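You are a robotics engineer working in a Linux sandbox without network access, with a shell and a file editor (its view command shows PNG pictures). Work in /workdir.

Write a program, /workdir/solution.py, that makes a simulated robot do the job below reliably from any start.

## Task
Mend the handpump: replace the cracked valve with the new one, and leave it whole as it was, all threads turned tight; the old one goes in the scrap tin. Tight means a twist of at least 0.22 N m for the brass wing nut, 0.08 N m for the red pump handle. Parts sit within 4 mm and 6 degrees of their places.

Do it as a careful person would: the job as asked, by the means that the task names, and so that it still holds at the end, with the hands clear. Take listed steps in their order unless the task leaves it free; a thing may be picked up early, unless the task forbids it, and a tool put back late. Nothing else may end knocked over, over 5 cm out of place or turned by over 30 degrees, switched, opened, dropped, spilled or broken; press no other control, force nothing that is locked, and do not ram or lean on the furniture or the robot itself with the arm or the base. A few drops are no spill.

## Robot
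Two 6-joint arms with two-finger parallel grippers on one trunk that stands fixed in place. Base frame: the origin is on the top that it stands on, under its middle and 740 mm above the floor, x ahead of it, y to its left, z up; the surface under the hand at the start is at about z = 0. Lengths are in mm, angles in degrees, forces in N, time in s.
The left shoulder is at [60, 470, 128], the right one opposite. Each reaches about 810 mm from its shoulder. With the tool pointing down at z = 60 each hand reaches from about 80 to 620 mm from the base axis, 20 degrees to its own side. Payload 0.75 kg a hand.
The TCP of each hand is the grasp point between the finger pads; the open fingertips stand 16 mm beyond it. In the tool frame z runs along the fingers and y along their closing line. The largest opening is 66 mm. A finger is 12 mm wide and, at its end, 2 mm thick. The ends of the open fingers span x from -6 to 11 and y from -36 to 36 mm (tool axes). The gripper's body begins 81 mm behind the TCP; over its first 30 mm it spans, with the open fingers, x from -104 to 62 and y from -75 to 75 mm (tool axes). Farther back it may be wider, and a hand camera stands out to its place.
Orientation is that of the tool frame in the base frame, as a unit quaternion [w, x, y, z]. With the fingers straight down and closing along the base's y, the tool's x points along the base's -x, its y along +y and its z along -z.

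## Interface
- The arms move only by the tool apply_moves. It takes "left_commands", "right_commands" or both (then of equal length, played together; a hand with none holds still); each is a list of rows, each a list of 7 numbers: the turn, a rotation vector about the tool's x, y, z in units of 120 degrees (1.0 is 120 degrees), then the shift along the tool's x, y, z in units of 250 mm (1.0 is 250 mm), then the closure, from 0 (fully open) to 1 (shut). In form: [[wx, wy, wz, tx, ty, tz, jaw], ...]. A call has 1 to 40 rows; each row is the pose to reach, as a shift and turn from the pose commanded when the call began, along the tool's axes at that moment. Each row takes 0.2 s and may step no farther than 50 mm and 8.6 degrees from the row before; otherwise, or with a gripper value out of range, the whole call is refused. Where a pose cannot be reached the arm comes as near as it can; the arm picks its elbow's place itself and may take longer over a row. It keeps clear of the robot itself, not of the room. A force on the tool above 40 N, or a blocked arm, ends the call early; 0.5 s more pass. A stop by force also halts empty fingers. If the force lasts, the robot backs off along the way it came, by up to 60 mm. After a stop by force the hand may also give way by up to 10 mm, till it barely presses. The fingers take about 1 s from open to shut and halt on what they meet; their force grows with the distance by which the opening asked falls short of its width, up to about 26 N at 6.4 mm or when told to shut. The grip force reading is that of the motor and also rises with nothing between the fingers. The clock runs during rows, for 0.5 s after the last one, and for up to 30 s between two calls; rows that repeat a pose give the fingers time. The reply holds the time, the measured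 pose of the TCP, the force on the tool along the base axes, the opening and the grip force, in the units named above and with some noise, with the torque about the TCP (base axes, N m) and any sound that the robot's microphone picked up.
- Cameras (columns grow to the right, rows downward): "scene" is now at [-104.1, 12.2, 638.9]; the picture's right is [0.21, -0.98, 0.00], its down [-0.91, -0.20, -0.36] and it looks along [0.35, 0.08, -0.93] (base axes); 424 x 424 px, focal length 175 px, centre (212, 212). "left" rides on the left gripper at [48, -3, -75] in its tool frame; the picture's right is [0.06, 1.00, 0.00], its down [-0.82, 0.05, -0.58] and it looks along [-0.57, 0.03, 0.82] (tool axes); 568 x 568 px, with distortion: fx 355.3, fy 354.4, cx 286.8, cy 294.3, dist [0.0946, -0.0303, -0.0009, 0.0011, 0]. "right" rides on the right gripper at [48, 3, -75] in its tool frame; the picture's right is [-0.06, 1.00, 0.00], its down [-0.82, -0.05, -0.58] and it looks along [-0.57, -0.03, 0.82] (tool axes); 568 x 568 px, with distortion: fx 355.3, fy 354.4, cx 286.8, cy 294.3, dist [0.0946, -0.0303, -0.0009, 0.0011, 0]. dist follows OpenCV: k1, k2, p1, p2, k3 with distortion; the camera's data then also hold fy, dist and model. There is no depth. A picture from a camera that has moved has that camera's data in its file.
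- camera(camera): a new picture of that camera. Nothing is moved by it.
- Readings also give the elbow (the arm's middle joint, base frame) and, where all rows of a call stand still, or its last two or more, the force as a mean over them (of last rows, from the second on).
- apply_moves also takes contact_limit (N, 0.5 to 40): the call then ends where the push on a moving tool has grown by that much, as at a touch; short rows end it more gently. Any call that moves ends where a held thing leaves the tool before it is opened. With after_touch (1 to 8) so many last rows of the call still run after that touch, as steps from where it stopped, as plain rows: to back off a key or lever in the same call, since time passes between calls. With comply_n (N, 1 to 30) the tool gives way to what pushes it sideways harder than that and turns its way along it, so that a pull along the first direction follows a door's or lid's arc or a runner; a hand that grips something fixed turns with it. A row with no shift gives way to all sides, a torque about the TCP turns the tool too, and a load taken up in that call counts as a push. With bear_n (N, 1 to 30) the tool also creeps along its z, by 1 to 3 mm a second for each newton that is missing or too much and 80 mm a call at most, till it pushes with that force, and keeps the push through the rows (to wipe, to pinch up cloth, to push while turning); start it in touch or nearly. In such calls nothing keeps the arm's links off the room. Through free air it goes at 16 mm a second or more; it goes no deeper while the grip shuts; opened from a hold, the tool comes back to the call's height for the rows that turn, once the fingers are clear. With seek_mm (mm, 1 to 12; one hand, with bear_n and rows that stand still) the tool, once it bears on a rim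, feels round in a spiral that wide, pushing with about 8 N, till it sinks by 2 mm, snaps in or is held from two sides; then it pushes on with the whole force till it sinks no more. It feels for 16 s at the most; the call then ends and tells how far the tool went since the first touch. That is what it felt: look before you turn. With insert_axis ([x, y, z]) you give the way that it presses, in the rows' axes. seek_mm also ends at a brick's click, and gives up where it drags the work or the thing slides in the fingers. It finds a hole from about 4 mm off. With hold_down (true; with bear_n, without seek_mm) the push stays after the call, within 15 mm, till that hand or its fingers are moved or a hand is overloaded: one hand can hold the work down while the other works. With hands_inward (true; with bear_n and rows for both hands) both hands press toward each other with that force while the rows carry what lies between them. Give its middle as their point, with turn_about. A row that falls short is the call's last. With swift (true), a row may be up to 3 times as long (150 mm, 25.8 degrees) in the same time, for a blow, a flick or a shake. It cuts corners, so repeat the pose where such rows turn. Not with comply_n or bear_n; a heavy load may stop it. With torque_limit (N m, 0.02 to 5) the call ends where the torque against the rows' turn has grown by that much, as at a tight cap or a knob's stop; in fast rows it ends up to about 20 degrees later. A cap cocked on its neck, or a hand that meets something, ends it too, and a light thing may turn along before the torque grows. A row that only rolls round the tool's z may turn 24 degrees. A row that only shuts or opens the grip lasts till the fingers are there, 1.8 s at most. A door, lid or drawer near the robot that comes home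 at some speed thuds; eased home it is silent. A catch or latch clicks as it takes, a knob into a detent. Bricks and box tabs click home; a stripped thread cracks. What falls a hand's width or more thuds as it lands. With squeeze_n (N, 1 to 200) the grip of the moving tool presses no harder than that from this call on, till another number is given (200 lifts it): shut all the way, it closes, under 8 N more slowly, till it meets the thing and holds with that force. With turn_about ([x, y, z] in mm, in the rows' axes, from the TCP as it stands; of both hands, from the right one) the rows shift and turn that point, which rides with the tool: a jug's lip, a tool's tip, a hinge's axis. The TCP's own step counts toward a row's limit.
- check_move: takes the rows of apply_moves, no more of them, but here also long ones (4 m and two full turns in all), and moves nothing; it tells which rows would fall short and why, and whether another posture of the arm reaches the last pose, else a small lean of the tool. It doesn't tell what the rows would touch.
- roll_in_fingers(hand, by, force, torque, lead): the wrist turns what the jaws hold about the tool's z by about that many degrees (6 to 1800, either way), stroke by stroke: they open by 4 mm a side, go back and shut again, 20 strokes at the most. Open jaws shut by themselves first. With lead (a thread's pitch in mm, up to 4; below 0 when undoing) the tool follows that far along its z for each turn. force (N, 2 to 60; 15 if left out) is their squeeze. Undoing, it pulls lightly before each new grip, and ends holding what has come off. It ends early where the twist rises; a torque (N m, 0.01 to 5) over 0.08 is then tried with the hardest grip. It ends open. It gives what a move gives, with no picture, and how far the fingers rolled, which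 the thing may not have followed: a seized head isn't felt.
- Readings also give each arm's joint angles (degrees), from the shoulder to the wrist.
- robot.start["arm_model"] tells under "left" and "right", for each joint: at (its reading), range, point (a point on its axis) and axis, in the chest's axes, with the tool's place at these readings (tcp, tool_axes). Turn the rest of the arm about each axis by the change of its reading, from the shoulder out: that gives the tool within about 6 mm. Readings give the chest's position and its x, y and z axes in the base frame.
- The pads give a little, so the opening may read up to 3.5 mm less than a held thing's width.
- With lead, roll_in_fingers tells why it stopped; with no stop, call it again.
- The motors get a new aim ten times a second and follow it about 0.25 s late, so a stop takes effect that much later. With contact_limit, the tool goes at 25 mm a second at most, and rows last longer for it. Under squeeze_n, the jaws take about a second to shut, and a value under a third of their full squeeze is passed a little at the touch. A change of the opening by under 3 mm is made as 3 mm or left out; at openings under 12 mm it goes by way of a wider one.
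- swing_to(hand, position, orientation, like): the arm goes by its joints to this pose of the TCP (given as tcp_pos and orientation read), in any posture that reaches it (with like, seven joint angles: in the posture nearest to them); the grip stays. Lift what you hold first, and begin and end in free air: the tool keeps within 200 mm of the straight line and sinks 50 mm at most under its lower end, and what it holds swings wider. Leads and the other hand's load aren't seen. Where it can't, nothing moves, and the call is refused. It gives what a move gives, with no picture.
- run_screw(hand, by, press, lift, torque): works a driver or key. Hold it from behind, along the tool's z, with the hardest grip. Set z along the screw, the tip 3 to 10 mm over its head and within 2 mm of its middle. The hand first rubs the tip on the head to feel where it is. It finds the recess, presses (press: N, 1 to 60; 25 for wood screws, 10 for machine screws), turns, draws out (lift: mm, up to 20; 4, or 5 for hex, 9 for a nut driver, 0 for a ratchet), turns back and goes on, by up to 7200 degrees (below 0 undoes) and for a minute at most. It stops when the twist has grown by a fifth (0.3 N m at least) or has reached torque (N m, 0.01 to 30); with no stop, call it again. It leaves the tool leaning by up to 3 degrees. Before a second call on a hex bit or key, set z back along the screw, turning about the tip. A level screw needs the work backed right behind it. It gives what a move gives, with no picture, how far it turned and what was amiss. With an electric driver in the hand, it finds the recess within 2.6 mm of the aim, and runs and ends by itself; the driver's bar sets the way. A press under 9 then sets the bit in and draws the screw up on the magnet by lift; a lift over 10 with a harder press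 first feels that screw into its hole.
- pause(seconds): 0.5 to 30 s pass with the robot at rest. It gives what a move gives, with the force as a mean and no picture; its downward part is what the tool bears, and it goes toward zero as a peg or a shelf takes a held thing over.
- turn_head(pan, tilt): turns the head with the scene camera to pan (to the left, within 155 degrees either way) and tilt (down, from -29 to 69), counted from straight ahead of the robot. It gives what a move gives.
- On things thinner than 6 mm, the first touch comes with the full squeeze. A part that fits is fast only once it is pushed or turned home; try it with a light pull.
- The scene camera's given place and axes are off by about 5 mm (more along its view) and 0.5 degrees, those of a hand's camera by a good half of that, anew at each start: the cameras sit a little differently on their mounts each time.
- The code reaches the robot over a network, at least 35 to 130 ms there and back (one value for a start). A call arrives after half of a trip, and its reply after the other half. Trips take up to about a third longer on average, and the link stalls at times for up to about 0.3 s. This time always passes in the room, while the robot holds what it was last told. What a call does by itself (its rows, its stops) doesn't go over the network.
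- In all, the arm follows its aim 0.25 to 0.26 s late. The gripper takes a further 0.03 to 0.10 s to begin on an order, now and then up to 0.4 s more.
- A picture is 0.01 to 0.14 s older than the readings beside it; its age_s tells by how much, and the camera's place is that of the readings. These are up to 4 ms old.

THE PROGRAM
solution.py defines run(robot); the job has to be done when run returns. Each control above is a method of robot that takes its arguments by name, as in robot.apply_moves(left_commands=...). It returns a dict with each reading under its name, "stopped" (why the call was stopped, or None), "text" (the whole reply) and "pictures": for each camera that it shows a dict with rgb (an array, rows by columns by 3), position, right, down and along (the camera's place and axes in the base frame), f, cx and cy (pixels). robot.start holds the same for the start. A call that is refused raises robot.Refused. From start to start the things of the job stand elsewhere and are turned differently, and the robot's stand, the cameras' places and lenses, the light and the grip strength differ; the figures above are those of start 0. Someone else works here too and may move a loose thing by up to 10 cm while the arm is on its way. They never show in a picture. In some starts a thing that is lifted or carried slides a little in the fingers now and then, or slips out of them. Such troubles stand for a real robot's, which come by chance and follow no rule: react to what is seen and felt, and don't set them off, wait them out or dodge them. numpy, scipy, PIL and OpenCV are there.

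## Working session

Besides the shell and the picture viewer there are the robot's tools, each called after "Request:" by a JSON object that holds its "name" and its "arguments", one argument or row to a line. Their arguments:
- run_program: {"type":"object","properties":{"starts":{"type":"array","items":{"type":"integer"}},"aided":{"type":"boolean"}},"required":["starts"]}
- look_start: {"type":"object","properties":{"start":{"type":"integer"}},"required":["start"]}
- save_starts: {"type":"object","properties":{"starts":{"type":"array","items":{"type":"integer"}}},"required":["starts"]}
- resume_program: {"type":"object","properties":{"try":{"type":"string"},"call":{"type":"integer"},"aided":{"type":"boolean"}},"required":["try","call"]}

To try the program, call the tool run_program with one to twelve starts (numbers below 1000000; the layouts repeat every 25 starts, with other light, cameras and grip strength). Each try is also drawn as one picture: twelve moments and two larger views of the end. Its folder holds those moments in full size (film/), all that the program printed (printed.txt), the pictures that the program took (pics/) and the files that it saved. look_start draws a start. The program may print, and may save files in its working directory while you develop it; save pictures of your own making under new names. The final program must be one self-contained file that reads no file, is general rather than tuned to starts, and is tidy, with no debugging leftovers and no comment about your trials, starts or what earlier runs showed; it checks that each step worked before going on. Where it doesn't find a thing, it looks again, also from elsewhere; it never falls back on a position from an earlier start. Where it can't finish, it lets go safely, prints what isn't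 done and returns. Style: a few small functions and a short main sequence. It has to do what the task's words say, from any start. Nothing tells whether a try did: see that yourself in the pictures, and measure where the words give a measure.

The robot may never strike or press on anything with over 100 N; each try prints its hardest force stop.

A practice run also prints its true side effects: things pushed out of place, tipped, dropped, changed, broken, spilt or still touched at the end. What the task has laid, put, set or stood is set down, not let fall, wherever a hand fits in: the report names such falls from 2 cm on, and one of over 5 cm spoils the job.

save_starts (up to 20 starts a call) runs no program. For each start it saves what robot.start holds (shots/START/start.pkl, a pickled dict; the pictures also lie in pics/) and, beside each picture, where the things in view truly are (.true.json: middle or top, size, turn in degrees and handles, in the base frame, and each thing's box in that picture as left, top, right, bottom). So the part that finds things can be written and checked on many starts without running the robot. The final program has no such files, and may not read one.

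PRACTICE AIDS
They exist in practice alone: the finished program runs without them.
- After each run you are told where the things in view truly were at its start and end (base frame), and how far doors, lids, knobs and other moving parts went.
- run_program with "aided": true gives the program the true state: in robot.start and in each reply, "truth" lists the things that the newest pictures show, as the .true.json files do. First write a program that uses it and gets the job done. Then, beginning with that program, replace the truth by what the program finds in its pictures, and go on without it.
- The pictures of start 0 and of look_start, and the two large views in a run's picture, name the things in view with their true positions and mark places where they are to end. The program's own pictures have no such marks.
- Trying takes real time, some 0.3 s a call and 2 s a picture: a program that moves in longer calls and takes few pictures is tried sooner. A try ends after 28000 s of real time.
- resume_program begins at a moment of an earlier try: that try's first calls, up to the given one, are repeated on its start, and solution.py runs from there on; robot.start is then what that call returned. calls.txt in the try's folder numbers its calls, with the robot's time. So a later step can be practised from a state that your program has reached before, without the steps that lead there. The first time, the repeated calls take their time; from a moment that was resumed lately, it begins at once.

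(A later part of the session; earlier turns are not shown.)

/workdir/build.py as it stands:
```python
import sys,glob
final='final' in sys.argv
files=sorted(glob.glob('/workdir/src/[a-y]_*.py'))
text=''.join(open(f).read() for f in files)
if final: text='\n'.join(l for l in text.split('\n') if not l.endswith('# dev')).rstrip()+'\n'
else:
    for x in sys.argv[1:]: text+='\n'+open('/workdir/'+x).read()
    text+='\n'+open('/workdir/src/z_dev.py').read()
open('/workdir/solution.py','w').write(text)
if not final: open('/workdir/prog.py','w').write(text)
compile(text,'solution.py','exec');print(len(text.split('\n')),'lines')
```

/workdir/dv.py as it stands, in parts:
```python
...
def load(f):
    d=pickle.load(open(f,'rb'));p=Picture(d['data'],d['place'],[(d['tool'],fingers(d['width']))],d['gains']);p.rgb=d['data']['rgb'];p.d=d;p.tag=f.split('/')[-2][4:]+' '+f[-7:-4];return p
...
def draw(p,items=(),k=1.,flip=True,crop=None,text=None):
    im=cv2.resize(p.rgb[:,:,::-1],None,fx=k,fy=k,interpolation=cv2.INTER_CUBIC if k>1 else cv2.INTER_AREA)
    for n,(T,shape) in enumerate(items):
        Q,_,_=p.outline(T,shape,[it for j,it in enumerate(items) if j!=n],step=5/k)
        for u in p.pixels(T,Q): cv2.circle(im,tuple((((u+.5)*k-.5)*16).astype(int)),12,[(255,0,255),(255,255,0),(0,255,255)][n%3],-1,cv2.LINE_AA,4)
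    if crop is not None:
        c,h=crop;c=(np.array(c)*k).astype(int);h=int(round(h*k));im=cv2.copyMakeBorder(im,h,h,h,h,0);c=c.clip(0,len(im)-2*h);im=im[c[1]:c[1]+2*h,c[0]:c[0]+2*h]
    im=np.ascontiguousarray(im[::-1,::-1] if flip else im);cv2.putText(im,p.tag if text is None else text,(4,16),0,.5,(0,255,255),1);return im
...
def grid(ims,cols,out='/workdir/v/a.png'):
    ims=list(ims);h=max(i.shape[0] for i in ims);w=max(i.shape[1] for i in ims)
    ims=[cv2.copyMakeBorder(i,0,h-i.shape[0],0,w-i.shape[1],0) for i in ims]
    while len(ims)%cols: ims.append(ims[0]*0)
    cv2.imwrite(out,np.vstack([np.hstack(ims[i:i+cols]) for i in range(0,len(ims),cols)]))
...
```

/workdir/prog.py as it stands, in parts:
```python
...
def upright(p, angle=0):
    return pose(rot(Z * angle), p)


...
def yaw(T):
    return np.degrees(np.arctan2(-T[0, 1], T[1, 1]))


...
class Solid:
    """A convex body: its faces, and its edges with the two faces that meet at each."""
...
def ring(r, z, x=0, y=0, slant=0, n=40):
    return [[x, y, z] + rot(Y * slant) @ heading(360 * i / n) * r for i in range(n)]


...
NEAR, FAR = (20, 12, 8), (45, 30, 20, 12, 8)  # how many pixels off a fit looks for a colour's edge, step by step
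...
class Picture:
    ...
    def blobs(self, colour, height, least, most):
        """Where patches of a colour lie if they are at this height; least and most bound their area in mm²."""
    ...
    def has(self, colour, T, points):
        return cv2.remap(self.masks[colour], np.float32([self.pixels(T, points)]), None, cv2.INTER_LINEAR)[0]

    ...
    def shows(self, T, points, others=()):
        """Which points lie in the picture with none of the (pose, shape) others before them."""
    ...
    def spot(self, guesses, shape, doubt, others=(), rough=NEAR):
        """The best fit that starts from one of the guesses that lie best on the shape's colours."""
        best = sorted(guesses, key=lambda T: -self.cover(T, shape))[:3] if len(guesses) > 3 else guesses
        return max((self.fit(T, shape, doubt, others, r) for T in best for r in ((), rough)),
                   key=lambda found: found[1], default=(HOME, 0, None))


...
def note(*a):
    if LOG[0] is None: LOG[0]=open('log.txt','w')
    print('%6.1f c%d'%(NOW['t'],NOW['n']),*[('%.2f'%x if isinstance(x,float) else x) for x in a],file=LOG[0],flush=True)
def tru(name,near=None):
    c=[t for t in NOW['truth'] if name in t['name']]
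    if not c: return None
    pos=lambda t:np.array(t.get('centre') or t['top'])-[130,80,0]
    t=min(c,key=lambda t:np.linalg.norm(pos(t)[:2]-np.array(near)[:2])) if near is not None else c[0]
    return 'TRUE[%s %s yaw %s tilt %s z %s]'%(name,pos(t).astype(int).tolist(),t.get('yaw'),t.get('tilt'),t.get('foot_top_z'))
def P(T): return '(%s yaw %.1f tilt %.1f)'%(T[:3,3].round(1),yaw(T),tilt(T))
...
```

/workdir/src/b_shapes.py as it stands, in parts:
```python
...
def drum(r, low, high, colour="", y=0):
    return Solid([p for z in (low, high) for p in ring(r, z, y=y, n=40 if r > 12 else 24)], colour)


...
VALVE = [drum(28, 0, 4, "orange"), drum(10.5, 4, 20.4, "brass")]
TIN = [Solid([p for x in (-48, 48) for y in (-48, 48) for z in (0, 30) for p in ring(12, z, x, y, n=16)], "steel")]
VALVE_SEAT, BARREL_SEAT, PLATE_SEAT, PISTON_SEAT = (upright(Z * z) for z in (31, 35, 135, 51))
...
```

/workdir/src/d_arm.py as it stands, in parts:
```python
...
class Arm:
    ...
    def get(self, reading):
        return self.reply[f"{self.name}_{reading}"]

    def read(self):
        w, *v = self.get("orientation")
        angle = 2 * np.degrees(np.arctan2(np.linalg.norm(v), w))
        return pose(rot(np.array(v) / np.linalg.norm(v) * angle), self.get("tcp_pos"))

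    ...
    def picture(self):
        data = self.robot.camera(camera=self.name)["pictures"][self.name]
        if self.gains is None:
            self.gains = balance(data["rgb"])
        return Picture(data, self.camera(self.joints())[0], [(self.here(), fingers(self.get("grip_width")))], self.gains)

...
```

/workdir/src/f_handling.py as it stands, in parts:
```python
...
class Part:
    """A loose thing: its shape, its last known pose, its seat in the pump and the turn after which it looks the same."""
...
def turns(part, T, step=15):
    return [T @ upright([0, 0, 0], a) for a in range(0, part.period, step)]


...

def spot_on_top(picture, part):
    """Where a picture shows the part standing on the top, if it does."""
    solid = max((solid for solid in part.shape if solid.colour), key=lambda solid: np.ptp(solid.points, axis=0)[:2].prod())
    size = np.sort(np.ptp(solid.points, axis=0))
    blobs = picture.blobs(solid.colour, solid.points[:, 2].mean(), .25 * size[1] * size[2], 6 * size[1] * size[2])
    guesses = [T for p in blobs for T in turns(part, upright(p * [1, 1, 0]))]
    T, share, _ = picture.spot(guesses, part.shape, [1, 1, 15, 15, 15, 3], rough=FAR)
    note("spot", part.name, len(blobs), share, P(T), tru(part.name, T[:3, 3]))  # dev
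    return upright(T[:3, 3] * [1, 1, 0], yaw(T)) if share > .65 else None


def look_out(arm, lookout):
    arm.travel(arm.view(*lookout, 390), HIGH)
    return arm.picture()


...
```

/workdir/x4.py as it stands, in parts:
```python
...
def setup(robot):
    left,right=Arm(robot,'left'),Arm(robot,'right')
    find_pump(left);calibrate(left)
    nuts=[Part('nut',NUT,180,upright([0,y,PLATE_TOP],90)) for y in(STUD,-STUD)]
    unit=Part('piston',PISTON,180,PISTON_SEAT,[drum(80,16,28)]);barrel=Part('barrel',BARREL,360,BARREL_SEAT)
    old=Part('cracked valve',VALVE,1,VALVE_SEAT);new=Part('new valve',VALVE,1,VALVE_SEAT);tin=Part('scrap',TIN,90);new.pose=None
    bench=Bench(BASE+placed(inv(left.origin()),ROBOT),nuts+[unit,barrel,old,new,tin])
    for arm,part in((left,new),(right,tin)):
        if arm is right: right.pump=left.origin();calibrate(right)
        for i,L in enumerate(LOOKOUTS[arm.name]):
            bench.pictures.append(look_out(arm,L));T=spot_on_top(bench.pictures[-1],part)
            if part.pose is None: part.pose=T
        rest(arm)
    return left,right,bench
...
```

View /workdir/v/a.png

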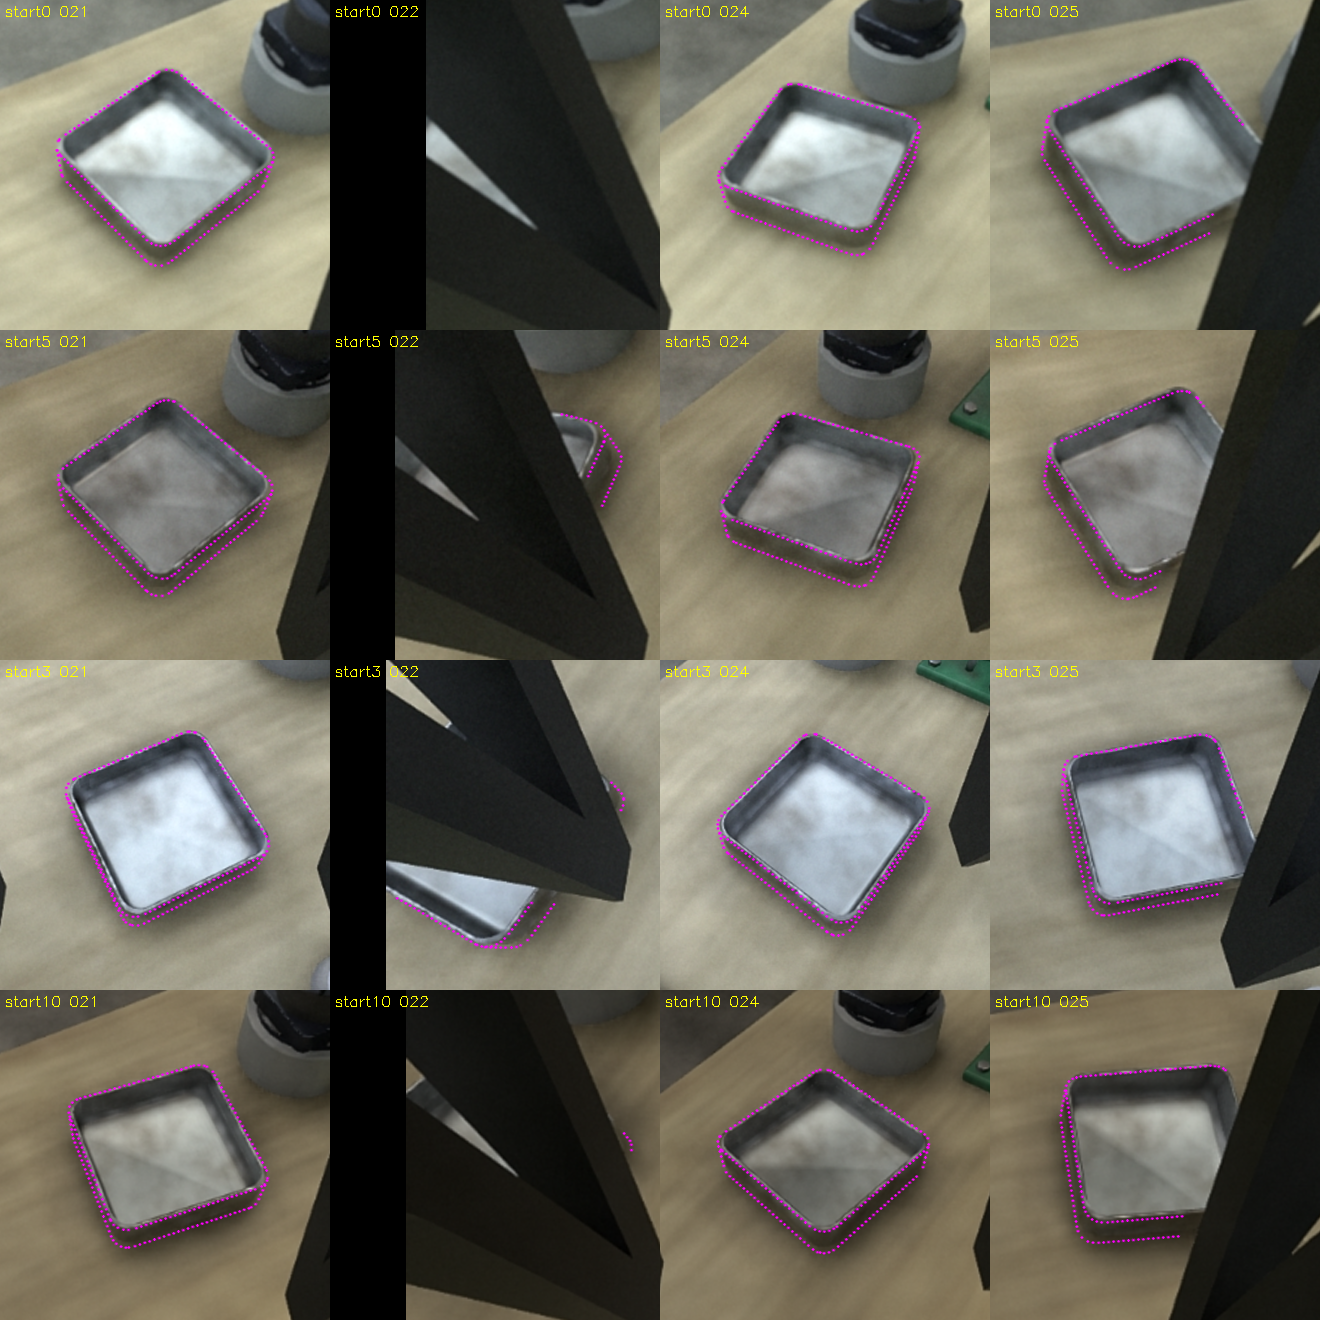

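```bash
cd /workdir; cat > s7.py <<'E'
from dv import *
import time
def rim(h,r,z0,z1): return [Solid([p for x in (-h+r, h-r) for y in (-h+r, h-r) for z in (z0,z1) for p in ring(r, z, x, y, n=16)], "steel")]
def cover(k,out):
    def f(self,T,shape):
        return np.mean([self.has(s.colour,T,k*s.points+(1-k)*s.points.mean(0)).mean()-out*self.has(s.colour,T,1.25*s.points-.25*s.points.mean(0)).mean() for s in shape if s.colour])
    return f
PP=[]
for s in (0,5,3,10):
    fs=sorted(glob.glob(f'runs/023_start{s}/p0*.pkl'))[-5:]
    PP+=[load(f) for f in (fs[0],fs[3],fs[4],fs[1],fs[2])]
for k,out,shape in((.75,0,rim(60,12,29.5,30)),(.9,0,rim(60,12,29.5,30)),(.9,0,rim(59.5,11,29.5,30)),(.9,1,rim(60,12,29.5,30)),(.9,0,rim(60,12,0,30))):
    Picture.cover=cover(k,out);o=[]
    for p in PP:
        t=[t for t in p.d['truth'] if 'scrap' in t['name']];c=np.array([*(t[0].get('top') or t[0]['centre'])[:2],0])-[130,80,0] if t else Z*0
        B=p.blobs('steel',15,3600,40000)
        T,share,_=p.spot([upright(b*[1,1,0],a) for b in B for a in range(0,90,15)],shape,[1,1,15,15,15,3],rough=FAR)
        o.append('%2d/%-3d'%(share*100,np.linalg.norm(T[:3,3]-c)))
    print(k,out,' '.join(o))
ims=[]
for p in PP[:2]+PP[5:7]+PP[15:17]:
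    p.rgb=(p.rgb*(1-.4*p.masks['steel'][...,None])+.4*p.masks['steel'][...,None]*[0,0,255]).astype(np.uint8);ims.append(draw(p,k=.6))
grid(ims,3)
E
python3 s7.py
```

```text
0.75 0 94/3   84/4   97/3   77/322  0/249 88/3   89/4   84/4   78/320 60/371 93/7   97/5   92/5   67/402 56/410 93/2   95/1   87/2   78/330 32/366
0.9 0 94/3   84/4   16/313 26/328  0/249 88/3   90/4   84/4   24/383 60/371 93/7   95/5   92/5   26/460 56/410 93/2   95/1   87/2   78/330 66/367
0.9 0 94/2   85/3   28/307 27/328  0/249 87/2   88/3   93/4   25/383 48/355 95/5   92/3   93/3   27/458 57/409 91/4   95/1   88/1   79/329 65/367
0.9 1 94/3   82/4   97/3   61/308  0/249 88/3   90/4   84/4   78/320 31/388 93/7   97/5   92/5   72/402 23/426 93/2   95/1   87/2   78/330 66/367
0.9 0 67/3   39/21  19/324 39/335  0/249 64/2   15/475 50/16  35/355 42/394 85/7   88/6   62/6   20/461 53/434 48/3   67/1   75/3   44/342 37/367
```

View /workdir/v/a.png

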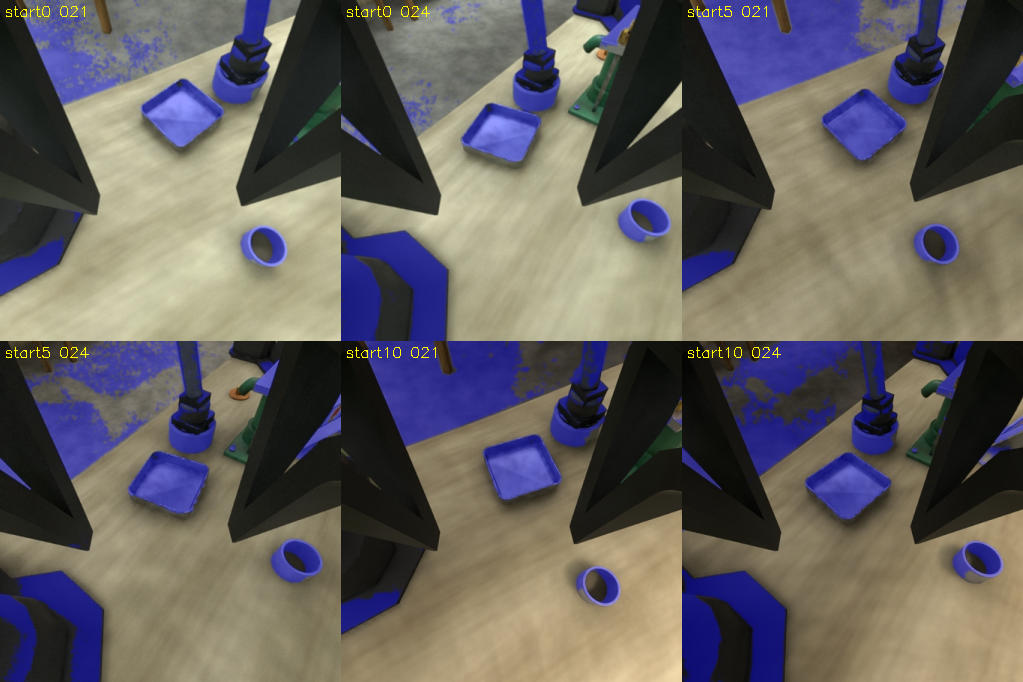

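```bash
cd /workdir; python3 - <<'E'
p='/workdir/src/b_shapes.py';s=open(p).read()
s=s.replace('for z in (0, 30) for p in ring(12, z, x, y, n=16)], "steel")]','for z in (29.5, 30) for p in ring(12, z, x, y, n=16)], "steel")]');open(p,'w').write(s)
p='/workdir/src/f_handling.py';s=open(p).read()
a=s.index('def spot_on_top');b=s.index('def look_out')
s=s[:a]+'''def spot_on_top(picture, part):
    """Where a picture shows the part standing on the top, if it does."""
    solid = max((solid for solid in part.shape if solid.colour), key=lambda solid: np.ptp(solid.points, axis=0)[:2].prod())
    area = np.sort(np.ptp(solid.points, axis=0))[1:].prod()
    best, place = .7, None
    for blob in picture.blobs(solid.colour, solid.points[:, 2].mean(), area / 5, area * 4)[:6]:
        T, share, _ = picture.spot(turns(part, upright(blob * [1, 1, 0])), part.shape, [1, 1, 15, 15, 15, 3], rough=FAR)
        note("spot", part.name, share, picture.cover(T, part.shape), picture.shows(T, part.bulk.dots).mean(), P(T), tru(part.name, T[:3, 3]))  # dev
        if share > best and picture.cover(T, part.shape) > .4 and picture.shows(T, part.bulk.dots).mean() > .7:
            best, place = share, upright(T[:3, 3] * [1, 1, 0], yaw(T))
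    return place


'''+s[b:]
open(p,'w').write(s)
p='/workdir/x4.py';s=open(p).read()
s=s.replace("Part('scrap',TIN,90)","Part('scrap',TIN,90,None,[drum(60,0,1)])");open(p,'w').write(s)
E
python3 build.py x4.py; cat > s7.py <<'E'
from dv import *
tin=Part('scrap',TIN,90,None,[drum(60,0,1)]);v=Part('new valve',VALVE,1)
for s in (0,5,3,10):
    fs=sorted(glob.glob(f'runs/023_start{s}/p0*.pkl'));o=[]
    for part,F in((v,fs[8:14]),(tin,fs[-5:])):
      for f in F:
        p=load(f);t=[t for t in p.d['truth'] if part.name in t['name']];c=np.array([*(t[0].get('top') or t[0]['centre'])[:2],0])-[130,80,0] if t else Z*0
        T=spot_on_top(p,part);o.append('-' if T is None else '%.0f'%np.linalg.norm(T[:3,3]-c))
      o.append('|')
    print(s,*o)
E
time python3 s7.py
```

```text
942 lines
0 0 2 1 1 1 - | 2 - - 3 3 |
5 2 - 1 2 2 - | 3 - - 4 - |
3 2 - 1 - 2 - | 3 - - 2 3 |
10 1 - 1 1 - - | 1 - - 1 - |
real	0m6.065s
user	0m6.220s
sys	0m0.076s
```

Request:
{"name": "run_program", "arguments": {
  "starts": [0,5,3,10],
  "aided": true
}}

```text
start 0: the program ran to its end; ended at 367 s after 245 calls; force stops 0; side effects: none; picture: runs/024_start0/film.png
truly, at the start (base frame, mm): new valve middle [65.0, 251.0, 11.0], turned -73.0 degrees; pump barrel middle [105.0, 80.0, 85.0], turned -90.0 degrees; pump head plate middle [130.0, 80.0, 141.0], turned -90.0 degrees; brass wing nut middle [130.0, 140.0, 158.0], turned -90.0 degrees; brass wing nut middle [130.0, 20.0, 158.0], turned -90.0 degrees; red pump handle middle [130.0, 80.0, 215.0], turned -90.0 degrees; cis scrap top [20.0, -144.0, 4.0], turned -77.0 degrees; leaflet middle [411.0, 381.0, 133.0], turned -81.0 degrees; press ring middle [280.0, -160.0, 18.0], turned -98.0 degrees
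truly, at the end (base frame, mm): new valve middle [65.0, 251.0, 11.0], turned -73.0 degrees; pump barrel middle [105.0, 80.0, 85.0], turned -90.0 degrees; pump piston middle [130.0, 80.0, 130.0], turned -90.0 degrees; pump head plate middle [130.0, 80.0, 141.0], turned -90.0 degrees; brass wing nut middle [131.0, 131.0, 163.0], turned -87.0 degrees; brass wing nut middle [130.0, 20.0, 158.0], turned -90.0 degrees; red pump handle middle [130.0, 80.0, 215.0], turned -90.0 degrees; cis scrap top [20.0, -144.0, 4.0], turned -77.0 degrees; scrap tin middle [20.0, -144.0, 15.0], turned -77.0 degrees; press ring middle [280.0, -160.0, 18.0], turned -98.0 degrees; leaflet middle [411.0, 381.0, 133.0], turned -81.0 degrees
<run_path>.Trouble: the left wing nut could not be gripped
t 366.9

start 5: the program ran to its end; ended at 881 s after 622 calls; force stops 0; side effects: none; picture: runs/024_start5/film.png
truly, at the start (base frame, mm): new valve middle [7.0, 229.0, 11.0], turned -55.0 degrees; pump barrel middle [105.0, 80.0, 85.0], turned -90.0 degrees; pump piston middle [130.0, 80.0, 130.0], turned -90.0 degrees; pump head plate middle [130.0, 80.0, 141.0], turned -90.0 degrees; brass wing nut middle [130.0, 140.0, 158.0], turned -90.0 degrees; brass wing nut middle [130.0, 20.0, 158.0], turned -90.0 degrees; red pump handle middle [130.0, 80.0, 215.0], turned -90.0 degrees; cis scrap top [49.0, -147.0, 4.0], turned -77.0 degrees; leaflet middle [302.0, 281.0, 133.0], turned -92.0 degrees; press ring middle [280.0, -160.0, 18.0], turned -98.0 degrees
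truly, at the end (base frame, mm): new valve middle [7.0, 229.0, 11.0], turned -55.0 degrees; pump barrel middle [105.0, 80.0, 85.0], turned -90.0 degrees; pump piston middle [401.0, -298.0, 80.0], turned -65.0 degrees; pump head plate middle [401.0, -298.0, 30.0], turned -83.0 degrees; brass wing nut middle [60.0, 311.0, 12.0], turned 162.0 degrees; brass wing nut middle [432.0, -169.0, 12.0], turned -110.0 degrees; red pump handle middle [401.0, -298.0, 164.0], turned -65.0 degrees; cis scrap top [49.0, -147.0, 4.0], turned -77.0 degrees; leaflet middle [302.0, 281.0, 133.0], turned -92.0 degrees; scrap tin middle [49.0, -147.0, 15.0], turned -77.0 degrees; press ring middle [280.0, -160.0, 18.0], turned -98.0 degrees
<run_path>.Trouble: the hand cannot get at the barrel
t 881.2

start 3: the program ran to its end; ended at 674 s after 495 calls; force stops 0; side effects: none; picture: runs/024_start3/film.png
truly, at the start (base frame, mm): new valve middle [39.0, 303.0, 11.0], turned 21.0 degrees; pump barrel middle [105.0, 80.0, 85.0], turned -90.0 degrees; pump piston middle [130.0, 80.0, 130.0], turned -90.0 degrees; pump head plate middle [130.0, 80.0, 141.0], turned -90.0 degrees; brass wing nut middle [130.0, 140.0, 158.0], turned -90.0 degrees; brass wing nut middle [130.0, 20.0, 158.0], turned -90.0 degrees; red pump handle middle [130.0, 80.0, 215.0], turned -90.0 degrees; cis scrap top [113.0, -212.0, 4.0], turned -92.0 degrees; leaflet middle [433.0, 263.0, 133.0], turned -91.0 degrees; press ring middle [280.0, -160.0, 18.0], turned -98.0 degrees; scrap tin middle [113.0, -212.0, 15.0], turned -92.0 degrees
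truly, at the end (base frame, mm): new valve middle [39.0, 303.0, 11.0], turned 21.0 degrees; pump barrel middle [105.0, 80.0, 85.0], turned -90.0 degrees; pump piston middle [130.0, 80.0, 130.0], turned -90.0 degrees; pump head plate middle [130.0, 80.0, 141.0], turned -90.0 degrees; brass wing nut middle [130.0, 140.0, 158.0], turned -84.0 degrees; brass wing nut middle [130.0, 20.0, 158.0], turned -90.0 degrees; red pump handle middle [130.0, 80.0, 215.0], turned -90.0 degrees; cis scrap top [113.0, -212.0, 4.0], turned -92.0 degrees; leaflet middle [433.0, 263.0, 133.0], turned -91.0 degrees; press ring middle [280.0, -160.0, 18.0], turned -98.0 degrees; scrap tin middle [113.0, -212.0, 15.0], turned -92.0 degrees
t 673.5

start 10: the program ran to its end; ended at 190 s after 132 calls; force stops 0; side effects: cis nut is still touched; picture: runs/024_start10/film.png
truly, at the start (base frame, mm): new valve middle [102.0, 193.0, 11.0], turned 76.0 degrees; pump barrel middle [105.0, 80.0, 85.0], turned -90.0 degrees; pump head plate middle [130.0, 80.0, 141.0], turned -90.0 degrees; brass wing nut middle [130.0, 20.0, 158.0], turned -90.0 degrees; red pump handle middle [130.0, 80.0, 215.0], turned -90.0 degrees; cis scrap top [45.0, -156.0, 4.0], turned -98.0 degrees; leaflet middle [337.0, 254.0, 133.0], turned -104.0 degrees; press ring middle [280.0, -160.0, 18.0], turned -98.0 degrees
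truly, at the end (base frame, mm): new valve middle [102.0, 193.0, 11.0], turned 76.0 degrees; pump barrel middle [105.0, 80.0, 85.0], turned -90.0 degrees; pump piston middle [130.0, 80.0, 130.0], turned -91.0 degrees; pump head plate middle [130.0, 80.0, 141.0], turned -90.0 degrees; brass wing nut middle [130.0, 140.0, 158.0], turned -90.0 degrees; brass wing nut middle [130.0, 20.0, 160.0], turned 162.0 degrees; red pump handle middle [130.0, 80.0, 215.0], turned -91.0 degrees; cis scrap top [45.0, -156.0, 4.0], turned -98.0 degrees; scrap tin middle [45.0, -156.0, 15.0], turned -98.0 degrees; press ring middle [280.0, -160.0, 18.0], turned -98.0 degrees; leaflet middle [337.0, 254.0, 133.0], turned -104.0 degrees
<run_path>.Slipped: the right hand lost what it held
t 189.9
```

```bash
cd /workdir; echo S0; ./lg 24 0 "see|grip|pull|turned" 170 | tail -22; echo S10;  ./lg 24 10 "see|grip|pull|turned" 200 | tail -9
```

```text
S0
321.0 c208 see nut 0.72 ([-0.1 60.3 153.3] yaw -173.1 t0.5) T[nut [0, 60, 165] yaw 6.0 t0 z [153.0, 176.0]]
324.5 c211 grip nut 16.80 [-0.18 0.03 0.15 0.51 -0. -0.53] p[4.8 61.2 174. ] side 8 lean 48 F[0.8, -2.0, -0.2] M[0.03, -0.02, 0.01] w16.8/26.0
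327.6 c212 turned p[-0.3 65.2 174.2] side 95 lean 48 F[-0.2, 2.9, 2.8] M[0.12, 0.14, -0.01] w16.8/25.7
328.8 c213 pull 0.49 p[-0.6 65.5 174.7] side 95 lean 47 F[4.7, -10.8, -11.3] M[-0.1, 0.02, 0.07] w16.8/25.7 T[nut [0, 60, 165] yaw 93.0 t0 z [153.0, 176.0]]
334.1 c217 see nut 0.78 ([-0.1 60.1 153.5] yaw -87.9 t0.2) T[nut [0, 60, 165] yaw 93.0 t0 z [153.0, 176.0]]
337.1 c220 grip nut 38.80 [-0.11 0.28 0.04 0.45 0.66 -1.24] p[5. 60.8 176.9] side 4 lean 48 F[3.1, 0.0, 1.1] M[0.12, -0.03, 0.01] w38.8/26.1
340.4 c221 turned p[-0.3 65. 177.2] side 95 lean 48 F[1.6, 1.0, 3.0] M[-0.04, 0.26, -0.05] w38.8/26.2
341.6 c222 pull 0.58 p[-0.3 65.6 177.8] side 95 lean 47 F[4.1, -11.2, -9.6] M[-0.09, 0.02, 0.01] w38.8/26.4 T[nut [0, 60, 165] yaw -177.0 t0 z [154.0, 177.0]]
346.9 c226 see nut 0.80 ([-0.2 60.5 153.6] yaw 4.1 t0.2) T[nut [0, 60, 165] yaw -177.0 t0 z [154.0, 177.0]]
350.1 c229 grip nut 16.80 [-0.17 0.21 -0.08 -0.07 0.12 -1.32] p[6.3 60.7 175.1] side 3 lean 48 F[1.7, -1.3, 0.2] M[0.06, 0.0, 0.0] w16.8/26.4
353.4 c230 turned p[-0.7 66.2 175.5] side 95 lean 48 F[0.4, 0.0, 3.0] M[0.02, 0.08, -0.03] w16.8/26.1
354.6 c231 pull 2.91 p[-1.5 66.3 178.4] side 95 lean 47 F[0.0, -1.0, -1.5] M[-0.04, 0.0, 0.0] w16.8/26.0 T[nut [-1, 60, 169] yaw -85.0 t1 z [157.0, 180.0]]
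359.9 c235 see nut 0.29 ([0.7 57.4 151.8] yaw -170.6 t1.1) T[nut [1, 51, 163] yaw -87.0 t40 z [141.0, 185.0]]
361.4 c237 see nut 0.24 ([0.6 57.3 155.6] yaw -169.3 t1.0) T[nut [1, 51, 163] yaw -87.0 t40 z [141.0, 185.0]]
362.8 c239 see nut 0.29 ([0.7 57.7 151.6] yaw -170.9 t1.1) T[nut [1, 51, 163] yaw -87.0 t40 z [141.0, 185.0]]
364.2 c241 see nut 0.28 ([0.6 57. 153.3] yaw -170.7 t1.0) T[nut [1, 51, 163] yaw -87.0 t40 z [141.0, 185.0]]
365.5 c243 see nut 0.26 ([0.7 57.3 154.2] yaw -170.8 t1.0) T[nut [1, 51, 163] yaw -87.0 t40 z [141.0, 185.0]]
366.9 c245 see nut 0.30 ([0.5 58. 151.3] yaw -174.1 t1.1) T[nut [1, 51, 163] yaw -87.0 t40 z [141.0, 185.0]]
turn_nut(arm, grip_nut(arm, nut, 1), 8)
File "solution.py", line 758, in grip_nut
raise Trouble(f"the {arm.name} wing nut could not be gripped")
<run_path>.Trouble: the left wing nut could not be gripped
S10
169.9 c118 turned p[4.6 -59.7 171.8] side 7 lean 49 F[-1.8, -3.5, -0.9] M[-0.15, -0.05, -0.04] w38.8/32.4
174.0 c121 see nut 0.74 ([0.1 -60. 149.1] yaw -86.0 t0.7) T[nut [0, -60, 160] yaw 93.0 t0 z [149.0, 172.0]]
177.4 c124 grip nut 16.80 [0.14 -0.27 0.02 0.04 0.39 -0.56] p[1.2 -65.7 169.3] side -80 lean 48 F[-0.1, -5.3, -0.2] M[-0.01, -0.04, -0.01] w16.6/33.1
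180.4 c125 turned p[5.6 -59.6 169.6] side 7 lean 48 F[-1.2, -5.1, -0.1] M[0.03, 0.05, -0.08] w16.4/33.1
184.7 c128 see nut 0.81 ([0.3 -60.3 149.5] yaw -4.5 t0.4) T[nut [0, -60, 160] yaw 175.0 t0 z [149.0, 172.0]]
187.9 c131 grip nut 38.80 [0.46 0.27 0.37 0.2 -0.19 -0.31] p[0.9 -63.8 172.1] side -80 lean 48 F[0.6, -6.6, 0.2] M[-0.1, -0.09, -0.04] w38.2/33.0
189.9 c132 STOP stopped in row 5 (right hand): the held thing left the tool; the commanded pose is now the measured one
turn_nut(arm, grip_nut(arm, nut, 1), 8)
r=_follow(s,path,*a,**k);PATHS.append((s.name,NOW['n'],s.get('grip_width'),np.array(path),s.here(),s.joints(),s.get('force'),s.solve(s.command,s.joints()),s.way.copy(),s.weight(s.joints()),r));return 
```

```bash
cd /workdir; n=$(grep -n "CHECKPOINT off" runs/024_start3/log.txt | cut -d: -f1); sed -n "$((n-14)),$((n+32))p" runs/024_start3/log.txt | grep -v PIC | sed -E 's/TRUE\[/T[/; s/ +/ /g; s/\[ /[/g; s/ tilt / t/g; s/^ //' | cut -c1-200; echo; ./lg 24 3 "tighten" 175 | tail -14;  ./lg 24 3 "see nut" 100 | awk '{print $8}' | tr -d '])' | tr '\n' ' '
```

```text
345.0 c236 see nut 0.73 ([0.5 60.8 154.2] yaw -74.4 t0.6) T[nut [0, 60, 165] yaw 100.0 t0 z [153.0, 176.0]]
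346.1 c238 see nut 0.83 ([-0.4 60.4 154. ] yaw 98.6 t0.1) T[nut [0, 60, 165] yaw 100.0 t0 z [153.0, 176.0]]
347.3 c240 see nut 0.77 ([-0.2 60.4 154.1] yaw -83.4 t0.0) T[nut [0, 60, 165] yaw 100.0 t0 z [153.0, 176.0]]
350.7 c243 grip nut 38.80 [0.01 -0.04 -0.01 -1.04 1.04 -0.8 ] p[3.2 61. 177.8] side 8 lean 48 F[2.6, 0.1, 1.3] M[0.01, 0.02, -0.06] w38.9/32.9
353.4 c244 turned p[0.7 63.7 178.8] side 95 lean 49 F[1.2, -1.4, 2.3] M[0.0, 0.3, -0.07] w38.9/33.2
354.6 c245 pull 0.19 p[0.6 64.2 179. ] side 95 lean 48 F[3.9, -15.6, -6.9] M[-0.09, -0.09, -0.01] w38.9/33.1 T[nut [0, 60, 165] yaw -173.0 t0 z [154.0, 177.0]]
359.5 c249 see nut 0.85 ([0.7 60.5 154.7] yaw 6.5 t0.7) T[nut [0, 60, 165] yaw -173.0 t0 z [154.0, 177.0]]
362.4 c252 grip nut 16.80 [0.11 0.03 0.21 0.04 0.28 0.08] p[4.5 60.6 174.6] side 3 lean 48 F[2.9, -0.4, 0.1] M[0.2, 0.11, -0.06] w16.8/33.2
365.6 c253 turned p[0.4 64.8 175.5] side 95 lean 48 F[0.8, 1.5, 2.8] M[0.1, 0.02, -0.05] w16.8/33.0
366.6 c254 pull 4.66 p[0.5 65.9 180.2] side 96 lean 48 F[0.9, 0.2, -2.2] M[-0.03, -0.03, 0.01] w16.8/33.0 T[nut [0, 61, 170] yaw -81.0 t1 z [159.0, 182.0]]
366.6 c254 CHECKPOINT off
368.5 c257 in hand nut 0.76 [0.24 -0.27 1.8 -0.83 0.34 -0.82] ([0.4 59.5 161.5] yaw 97.7 t0.4) T[nut [0, 60, 172] yaw -84.0 t1 z [161.0, 184.0]]
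371.8 c262 in hand nut 0.75 [-0.19 0.08 0.02 -0.16 -0.01 -0.06] ([-0.3 59.4 159.8] yaw 95.4 t0.2) T[nut [-1, 60, 171] yaw -86.0 t1 z [159.0, 182.0]]
374.2 c265 hover ([-0.2 59.9 159.5] yaw 95.5 t0.1) T[nut [-1, 60, 171] yaw -86.0 t0 z [159.0, 182.0]]
374.2 c266 in hand nut 0.76 [-0.08 0.13 -0.09 -0.01 0.01 0.02] ([-0.2 59.9 159.5] yaw 95.4 t0.2) T[nut [-1, 60, 171] yaw -86.0 t0 z [159.0, 182.0]]
375.1 c267 down 3 3.70 [0.1, -0.5, 0.9]
375.9 c268 down 6 4.93 [1.0, 8.0, 9.2]
376.6 c269 down 9 4.96 [1.1, 17.1, 11.9]
376.6 c269 down ([0.6 59.4 154.6] yaw 95.6 t0.8) p[0.7 65.3 175.3] side 91 lean 49 F[1.1, 17.1, 11.9] M[0.2, 0.12, -0.05] w16.8/33.1 T[nut [0, 60, 165] yaw -83.0 t0 z [154.0, 177.0]]
376.6 c270 in hand nut 0.71 [-0.03 -0.86 1.15 0.14 0.01 0.07] ([0.6 59.6 154.7] yaw 96.8 t0.4) T[nut [0, 60, 165] yaw -83.0 t0 z [154.0, 177.0]]
378.9 c271 on ([-1.2 57.8 154.5] yaw 67.0 t0.6) p[1.9 62.9 175.1] side 61 lean 49 F[-2.6, 4.9, 4.6] M[-0.04, 0.01, 0.07] w15.6/33.5 T[nut [0, 60, 165] yaw -99.0 t0 z [154.0, 177.0]]
381.1 c272 on ([-2.7 58.8 154.3] yaw 37.0 t1.2) p[2.7 61.8 174.7] side 31 lean 50 F[-2.2, 5.1, 3.7] M[-0.02, -0.03, 0.09] w15.6/33.1 T[nut [0, 60, 165] yaw -128.0 t0 z [154.0, 177.0]]
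383.3 c273 on ([-3.7 60.8 153.9] yaw 7.2 t2.1) p[2.9 60.6 174.3] side 1 lean 51 F[-0.3, 4.3, 3.4] M[-0.03, -0.04, 0.11] w15.6/33.2 T[nut [0, 60, 165] yaw -157.0 t0 z [154.0, 177.0]]
383.3 c274 in hand nut 0.86 [-0.15 -1.64 16.17 1.64 -0.22 0.08] ([-2. 60.7 153.9] yaw 23.3 t0.5) T[nut [0, 60, 165] yaw -157.0 t0 z [154.0, 177.0]]
384.6 c275 pull 0.26 p[2.8 60.4 174.6] side -0 lean 50 F[-1.9, 0.4, -18.5] M[-0.24, 0.03, -0.01] w15.6/33.0 T[nut [0, 60, 165] yaw -157.0 t0 z [154.0, 177.0]]
385.3 c276 ENGAGED
387.9 c279 see nut 0.85 ([-1.3 60. 154.1] yaw 21.9 t0.6) T[nut [0, 60, 165] yaw -157.0 t0 z [154.0, 177.0]]
391.9 c283 grip nut 16.80 [-0.04 -0.31 0.17 0.43 0.06 -0.62] p[5.2 62.6 174.2] side 23 lean 48 F[0.3, 0.1, 0.2] M[0.03, 0.07, -0.01] w16.8/32.9
393.1 c284 turned p[5.5 60.7 174. ] side 2 lean 48 F[-0.8, 2.3, 0.5] M[-0.14, -0.06, 0.09] w16.8/33.2
397.6 c287 see nut 0.74 ([0.5 60.2 154.9] yaw 3.8 t0.3) T[nut [0, 60, 165] yaw -179.0 t0 z [154.0, 177.0]]
402.0 c292 grip nut 38.80 [-0.21 0.13 -0.11 0.64 0.96 0.59] p[1. 63.9 176.8] side 91 lean 48 F[1.8, 1.9, 3.7] M[0.06, 0.07, -0.08] w38.6/32.8
405.0 c293 turned p[3.3 60.7 176.1] side 2 lean 49 F[-2.9, 4.6, -3.9] M[-0.29, -0.03, 0.12] w38.6/33.2
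409.2 c296 see nut 0.80 ([0.4 60.2 154.6] yaw -86.9 t1.0) T[nut [0, 60, 165] yaw 93.0 t0 z [153.0, 176.0]]
413.9 c301 grip nut 16.80 [0.27 -0.01 0.22 -0.49 -0.75 0.06] p[0.4 65.6 174.6] side 95 lean 48 F[-0.6, 0.1, -0.6] M[-0.08, -0.15, 0.06] w16.8/33.1
416.9 c302 turned p[5.2 60.7 174.2] side 2 lean 49 F[-2.7, 0.5, -5.0] M[-0.14, 0.01, 0.13] w16.8/33.0

654.7 c476 STOP stopped in row 12 (left hand): the torque grew by the amount asked; the commanded pose is now the measured one
664.8 c485 tighten -4.00 -3.65 p[0.8 66. 168.5] side 89 lean 48 F[-1.3, -0.9, -2.2] M[-0.08, 0.06, 0.16] w16.8/33.1 T[nut [0, 60, 158] yaw -84.0 t0 z [147.0, 170.0]]
665.8 c486 tighten -8.00 -7.86 p[1.1 65.5 168.2] side 85 lean 48 F[-0.5, 3.7, 0.2] M[0.0, 0.0, 0.12] w16.6/32.7 T[nut [0, 60, 158] yaw -84.0 t0 z [147.0, 170.0]]
666.7 c487 tighten -12.00 -12.21 p[1.4 65. 168.4] side 80 lean 48 F[-1.0, 4.0, -0.9] M[0.08, 0.23, -0.01] w16.1/33.3 T[nut [0, 60, 158] yaw -84.0 t0 z [147.0, 170.0]]
667.7 c488 tighten -16.00 -15.68 p[1.8 65.1 168.5] side 77 lean 49 F[-0.5, -1.0, -2.0] M[0.01, 0.0, 0.11] w15.9/33.0 T[nut [0, 60, 158] yaw -84.0 t0 z [147.0, 170.0]]
668.7 c489 tighten -20.00 -19.80 p[2. 65.9 168.2] side 73 lean 49 F[-1.5, -0.4, -1.3] M[0.04, -0.04, 0.28] w15.9/33.0 T[nut [0, 60, 158] yaw -84.0 t0 z [147.0, 170.0]]
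669.6 c490 tighten -24.00 -23.43 p[2.2 65. 168.5] side 69 lean 49 F[-2.7, 4.0, 0.1] M[0.06, -0.19, 0.66] w16.1/33.0 T[nut [0, 60, 158] yaw -84.0 t0 z [147.0, 170.0]]
147.7 148. 148.3 148.8 149.1 149.5 149.5 149.8 150. 150.3 150.8 150.5 151.2 151.2 151.5 151.8 152.4 152.6 152.7 152.9 153.5 153.6 154.1 154.2 154. 154.1 154.7 154.1 154.9 154.6 154. 154. 153.9 153.7 153.3 152.9 152.7 152.6 152.7 152.3 152.4 151.8 151.8 151.5 150.9 150.6 150.2 150.2 150.1 149.8 149.2 149.4 148.9 148.8 148.3 148. (left 147.8 147.4 
```

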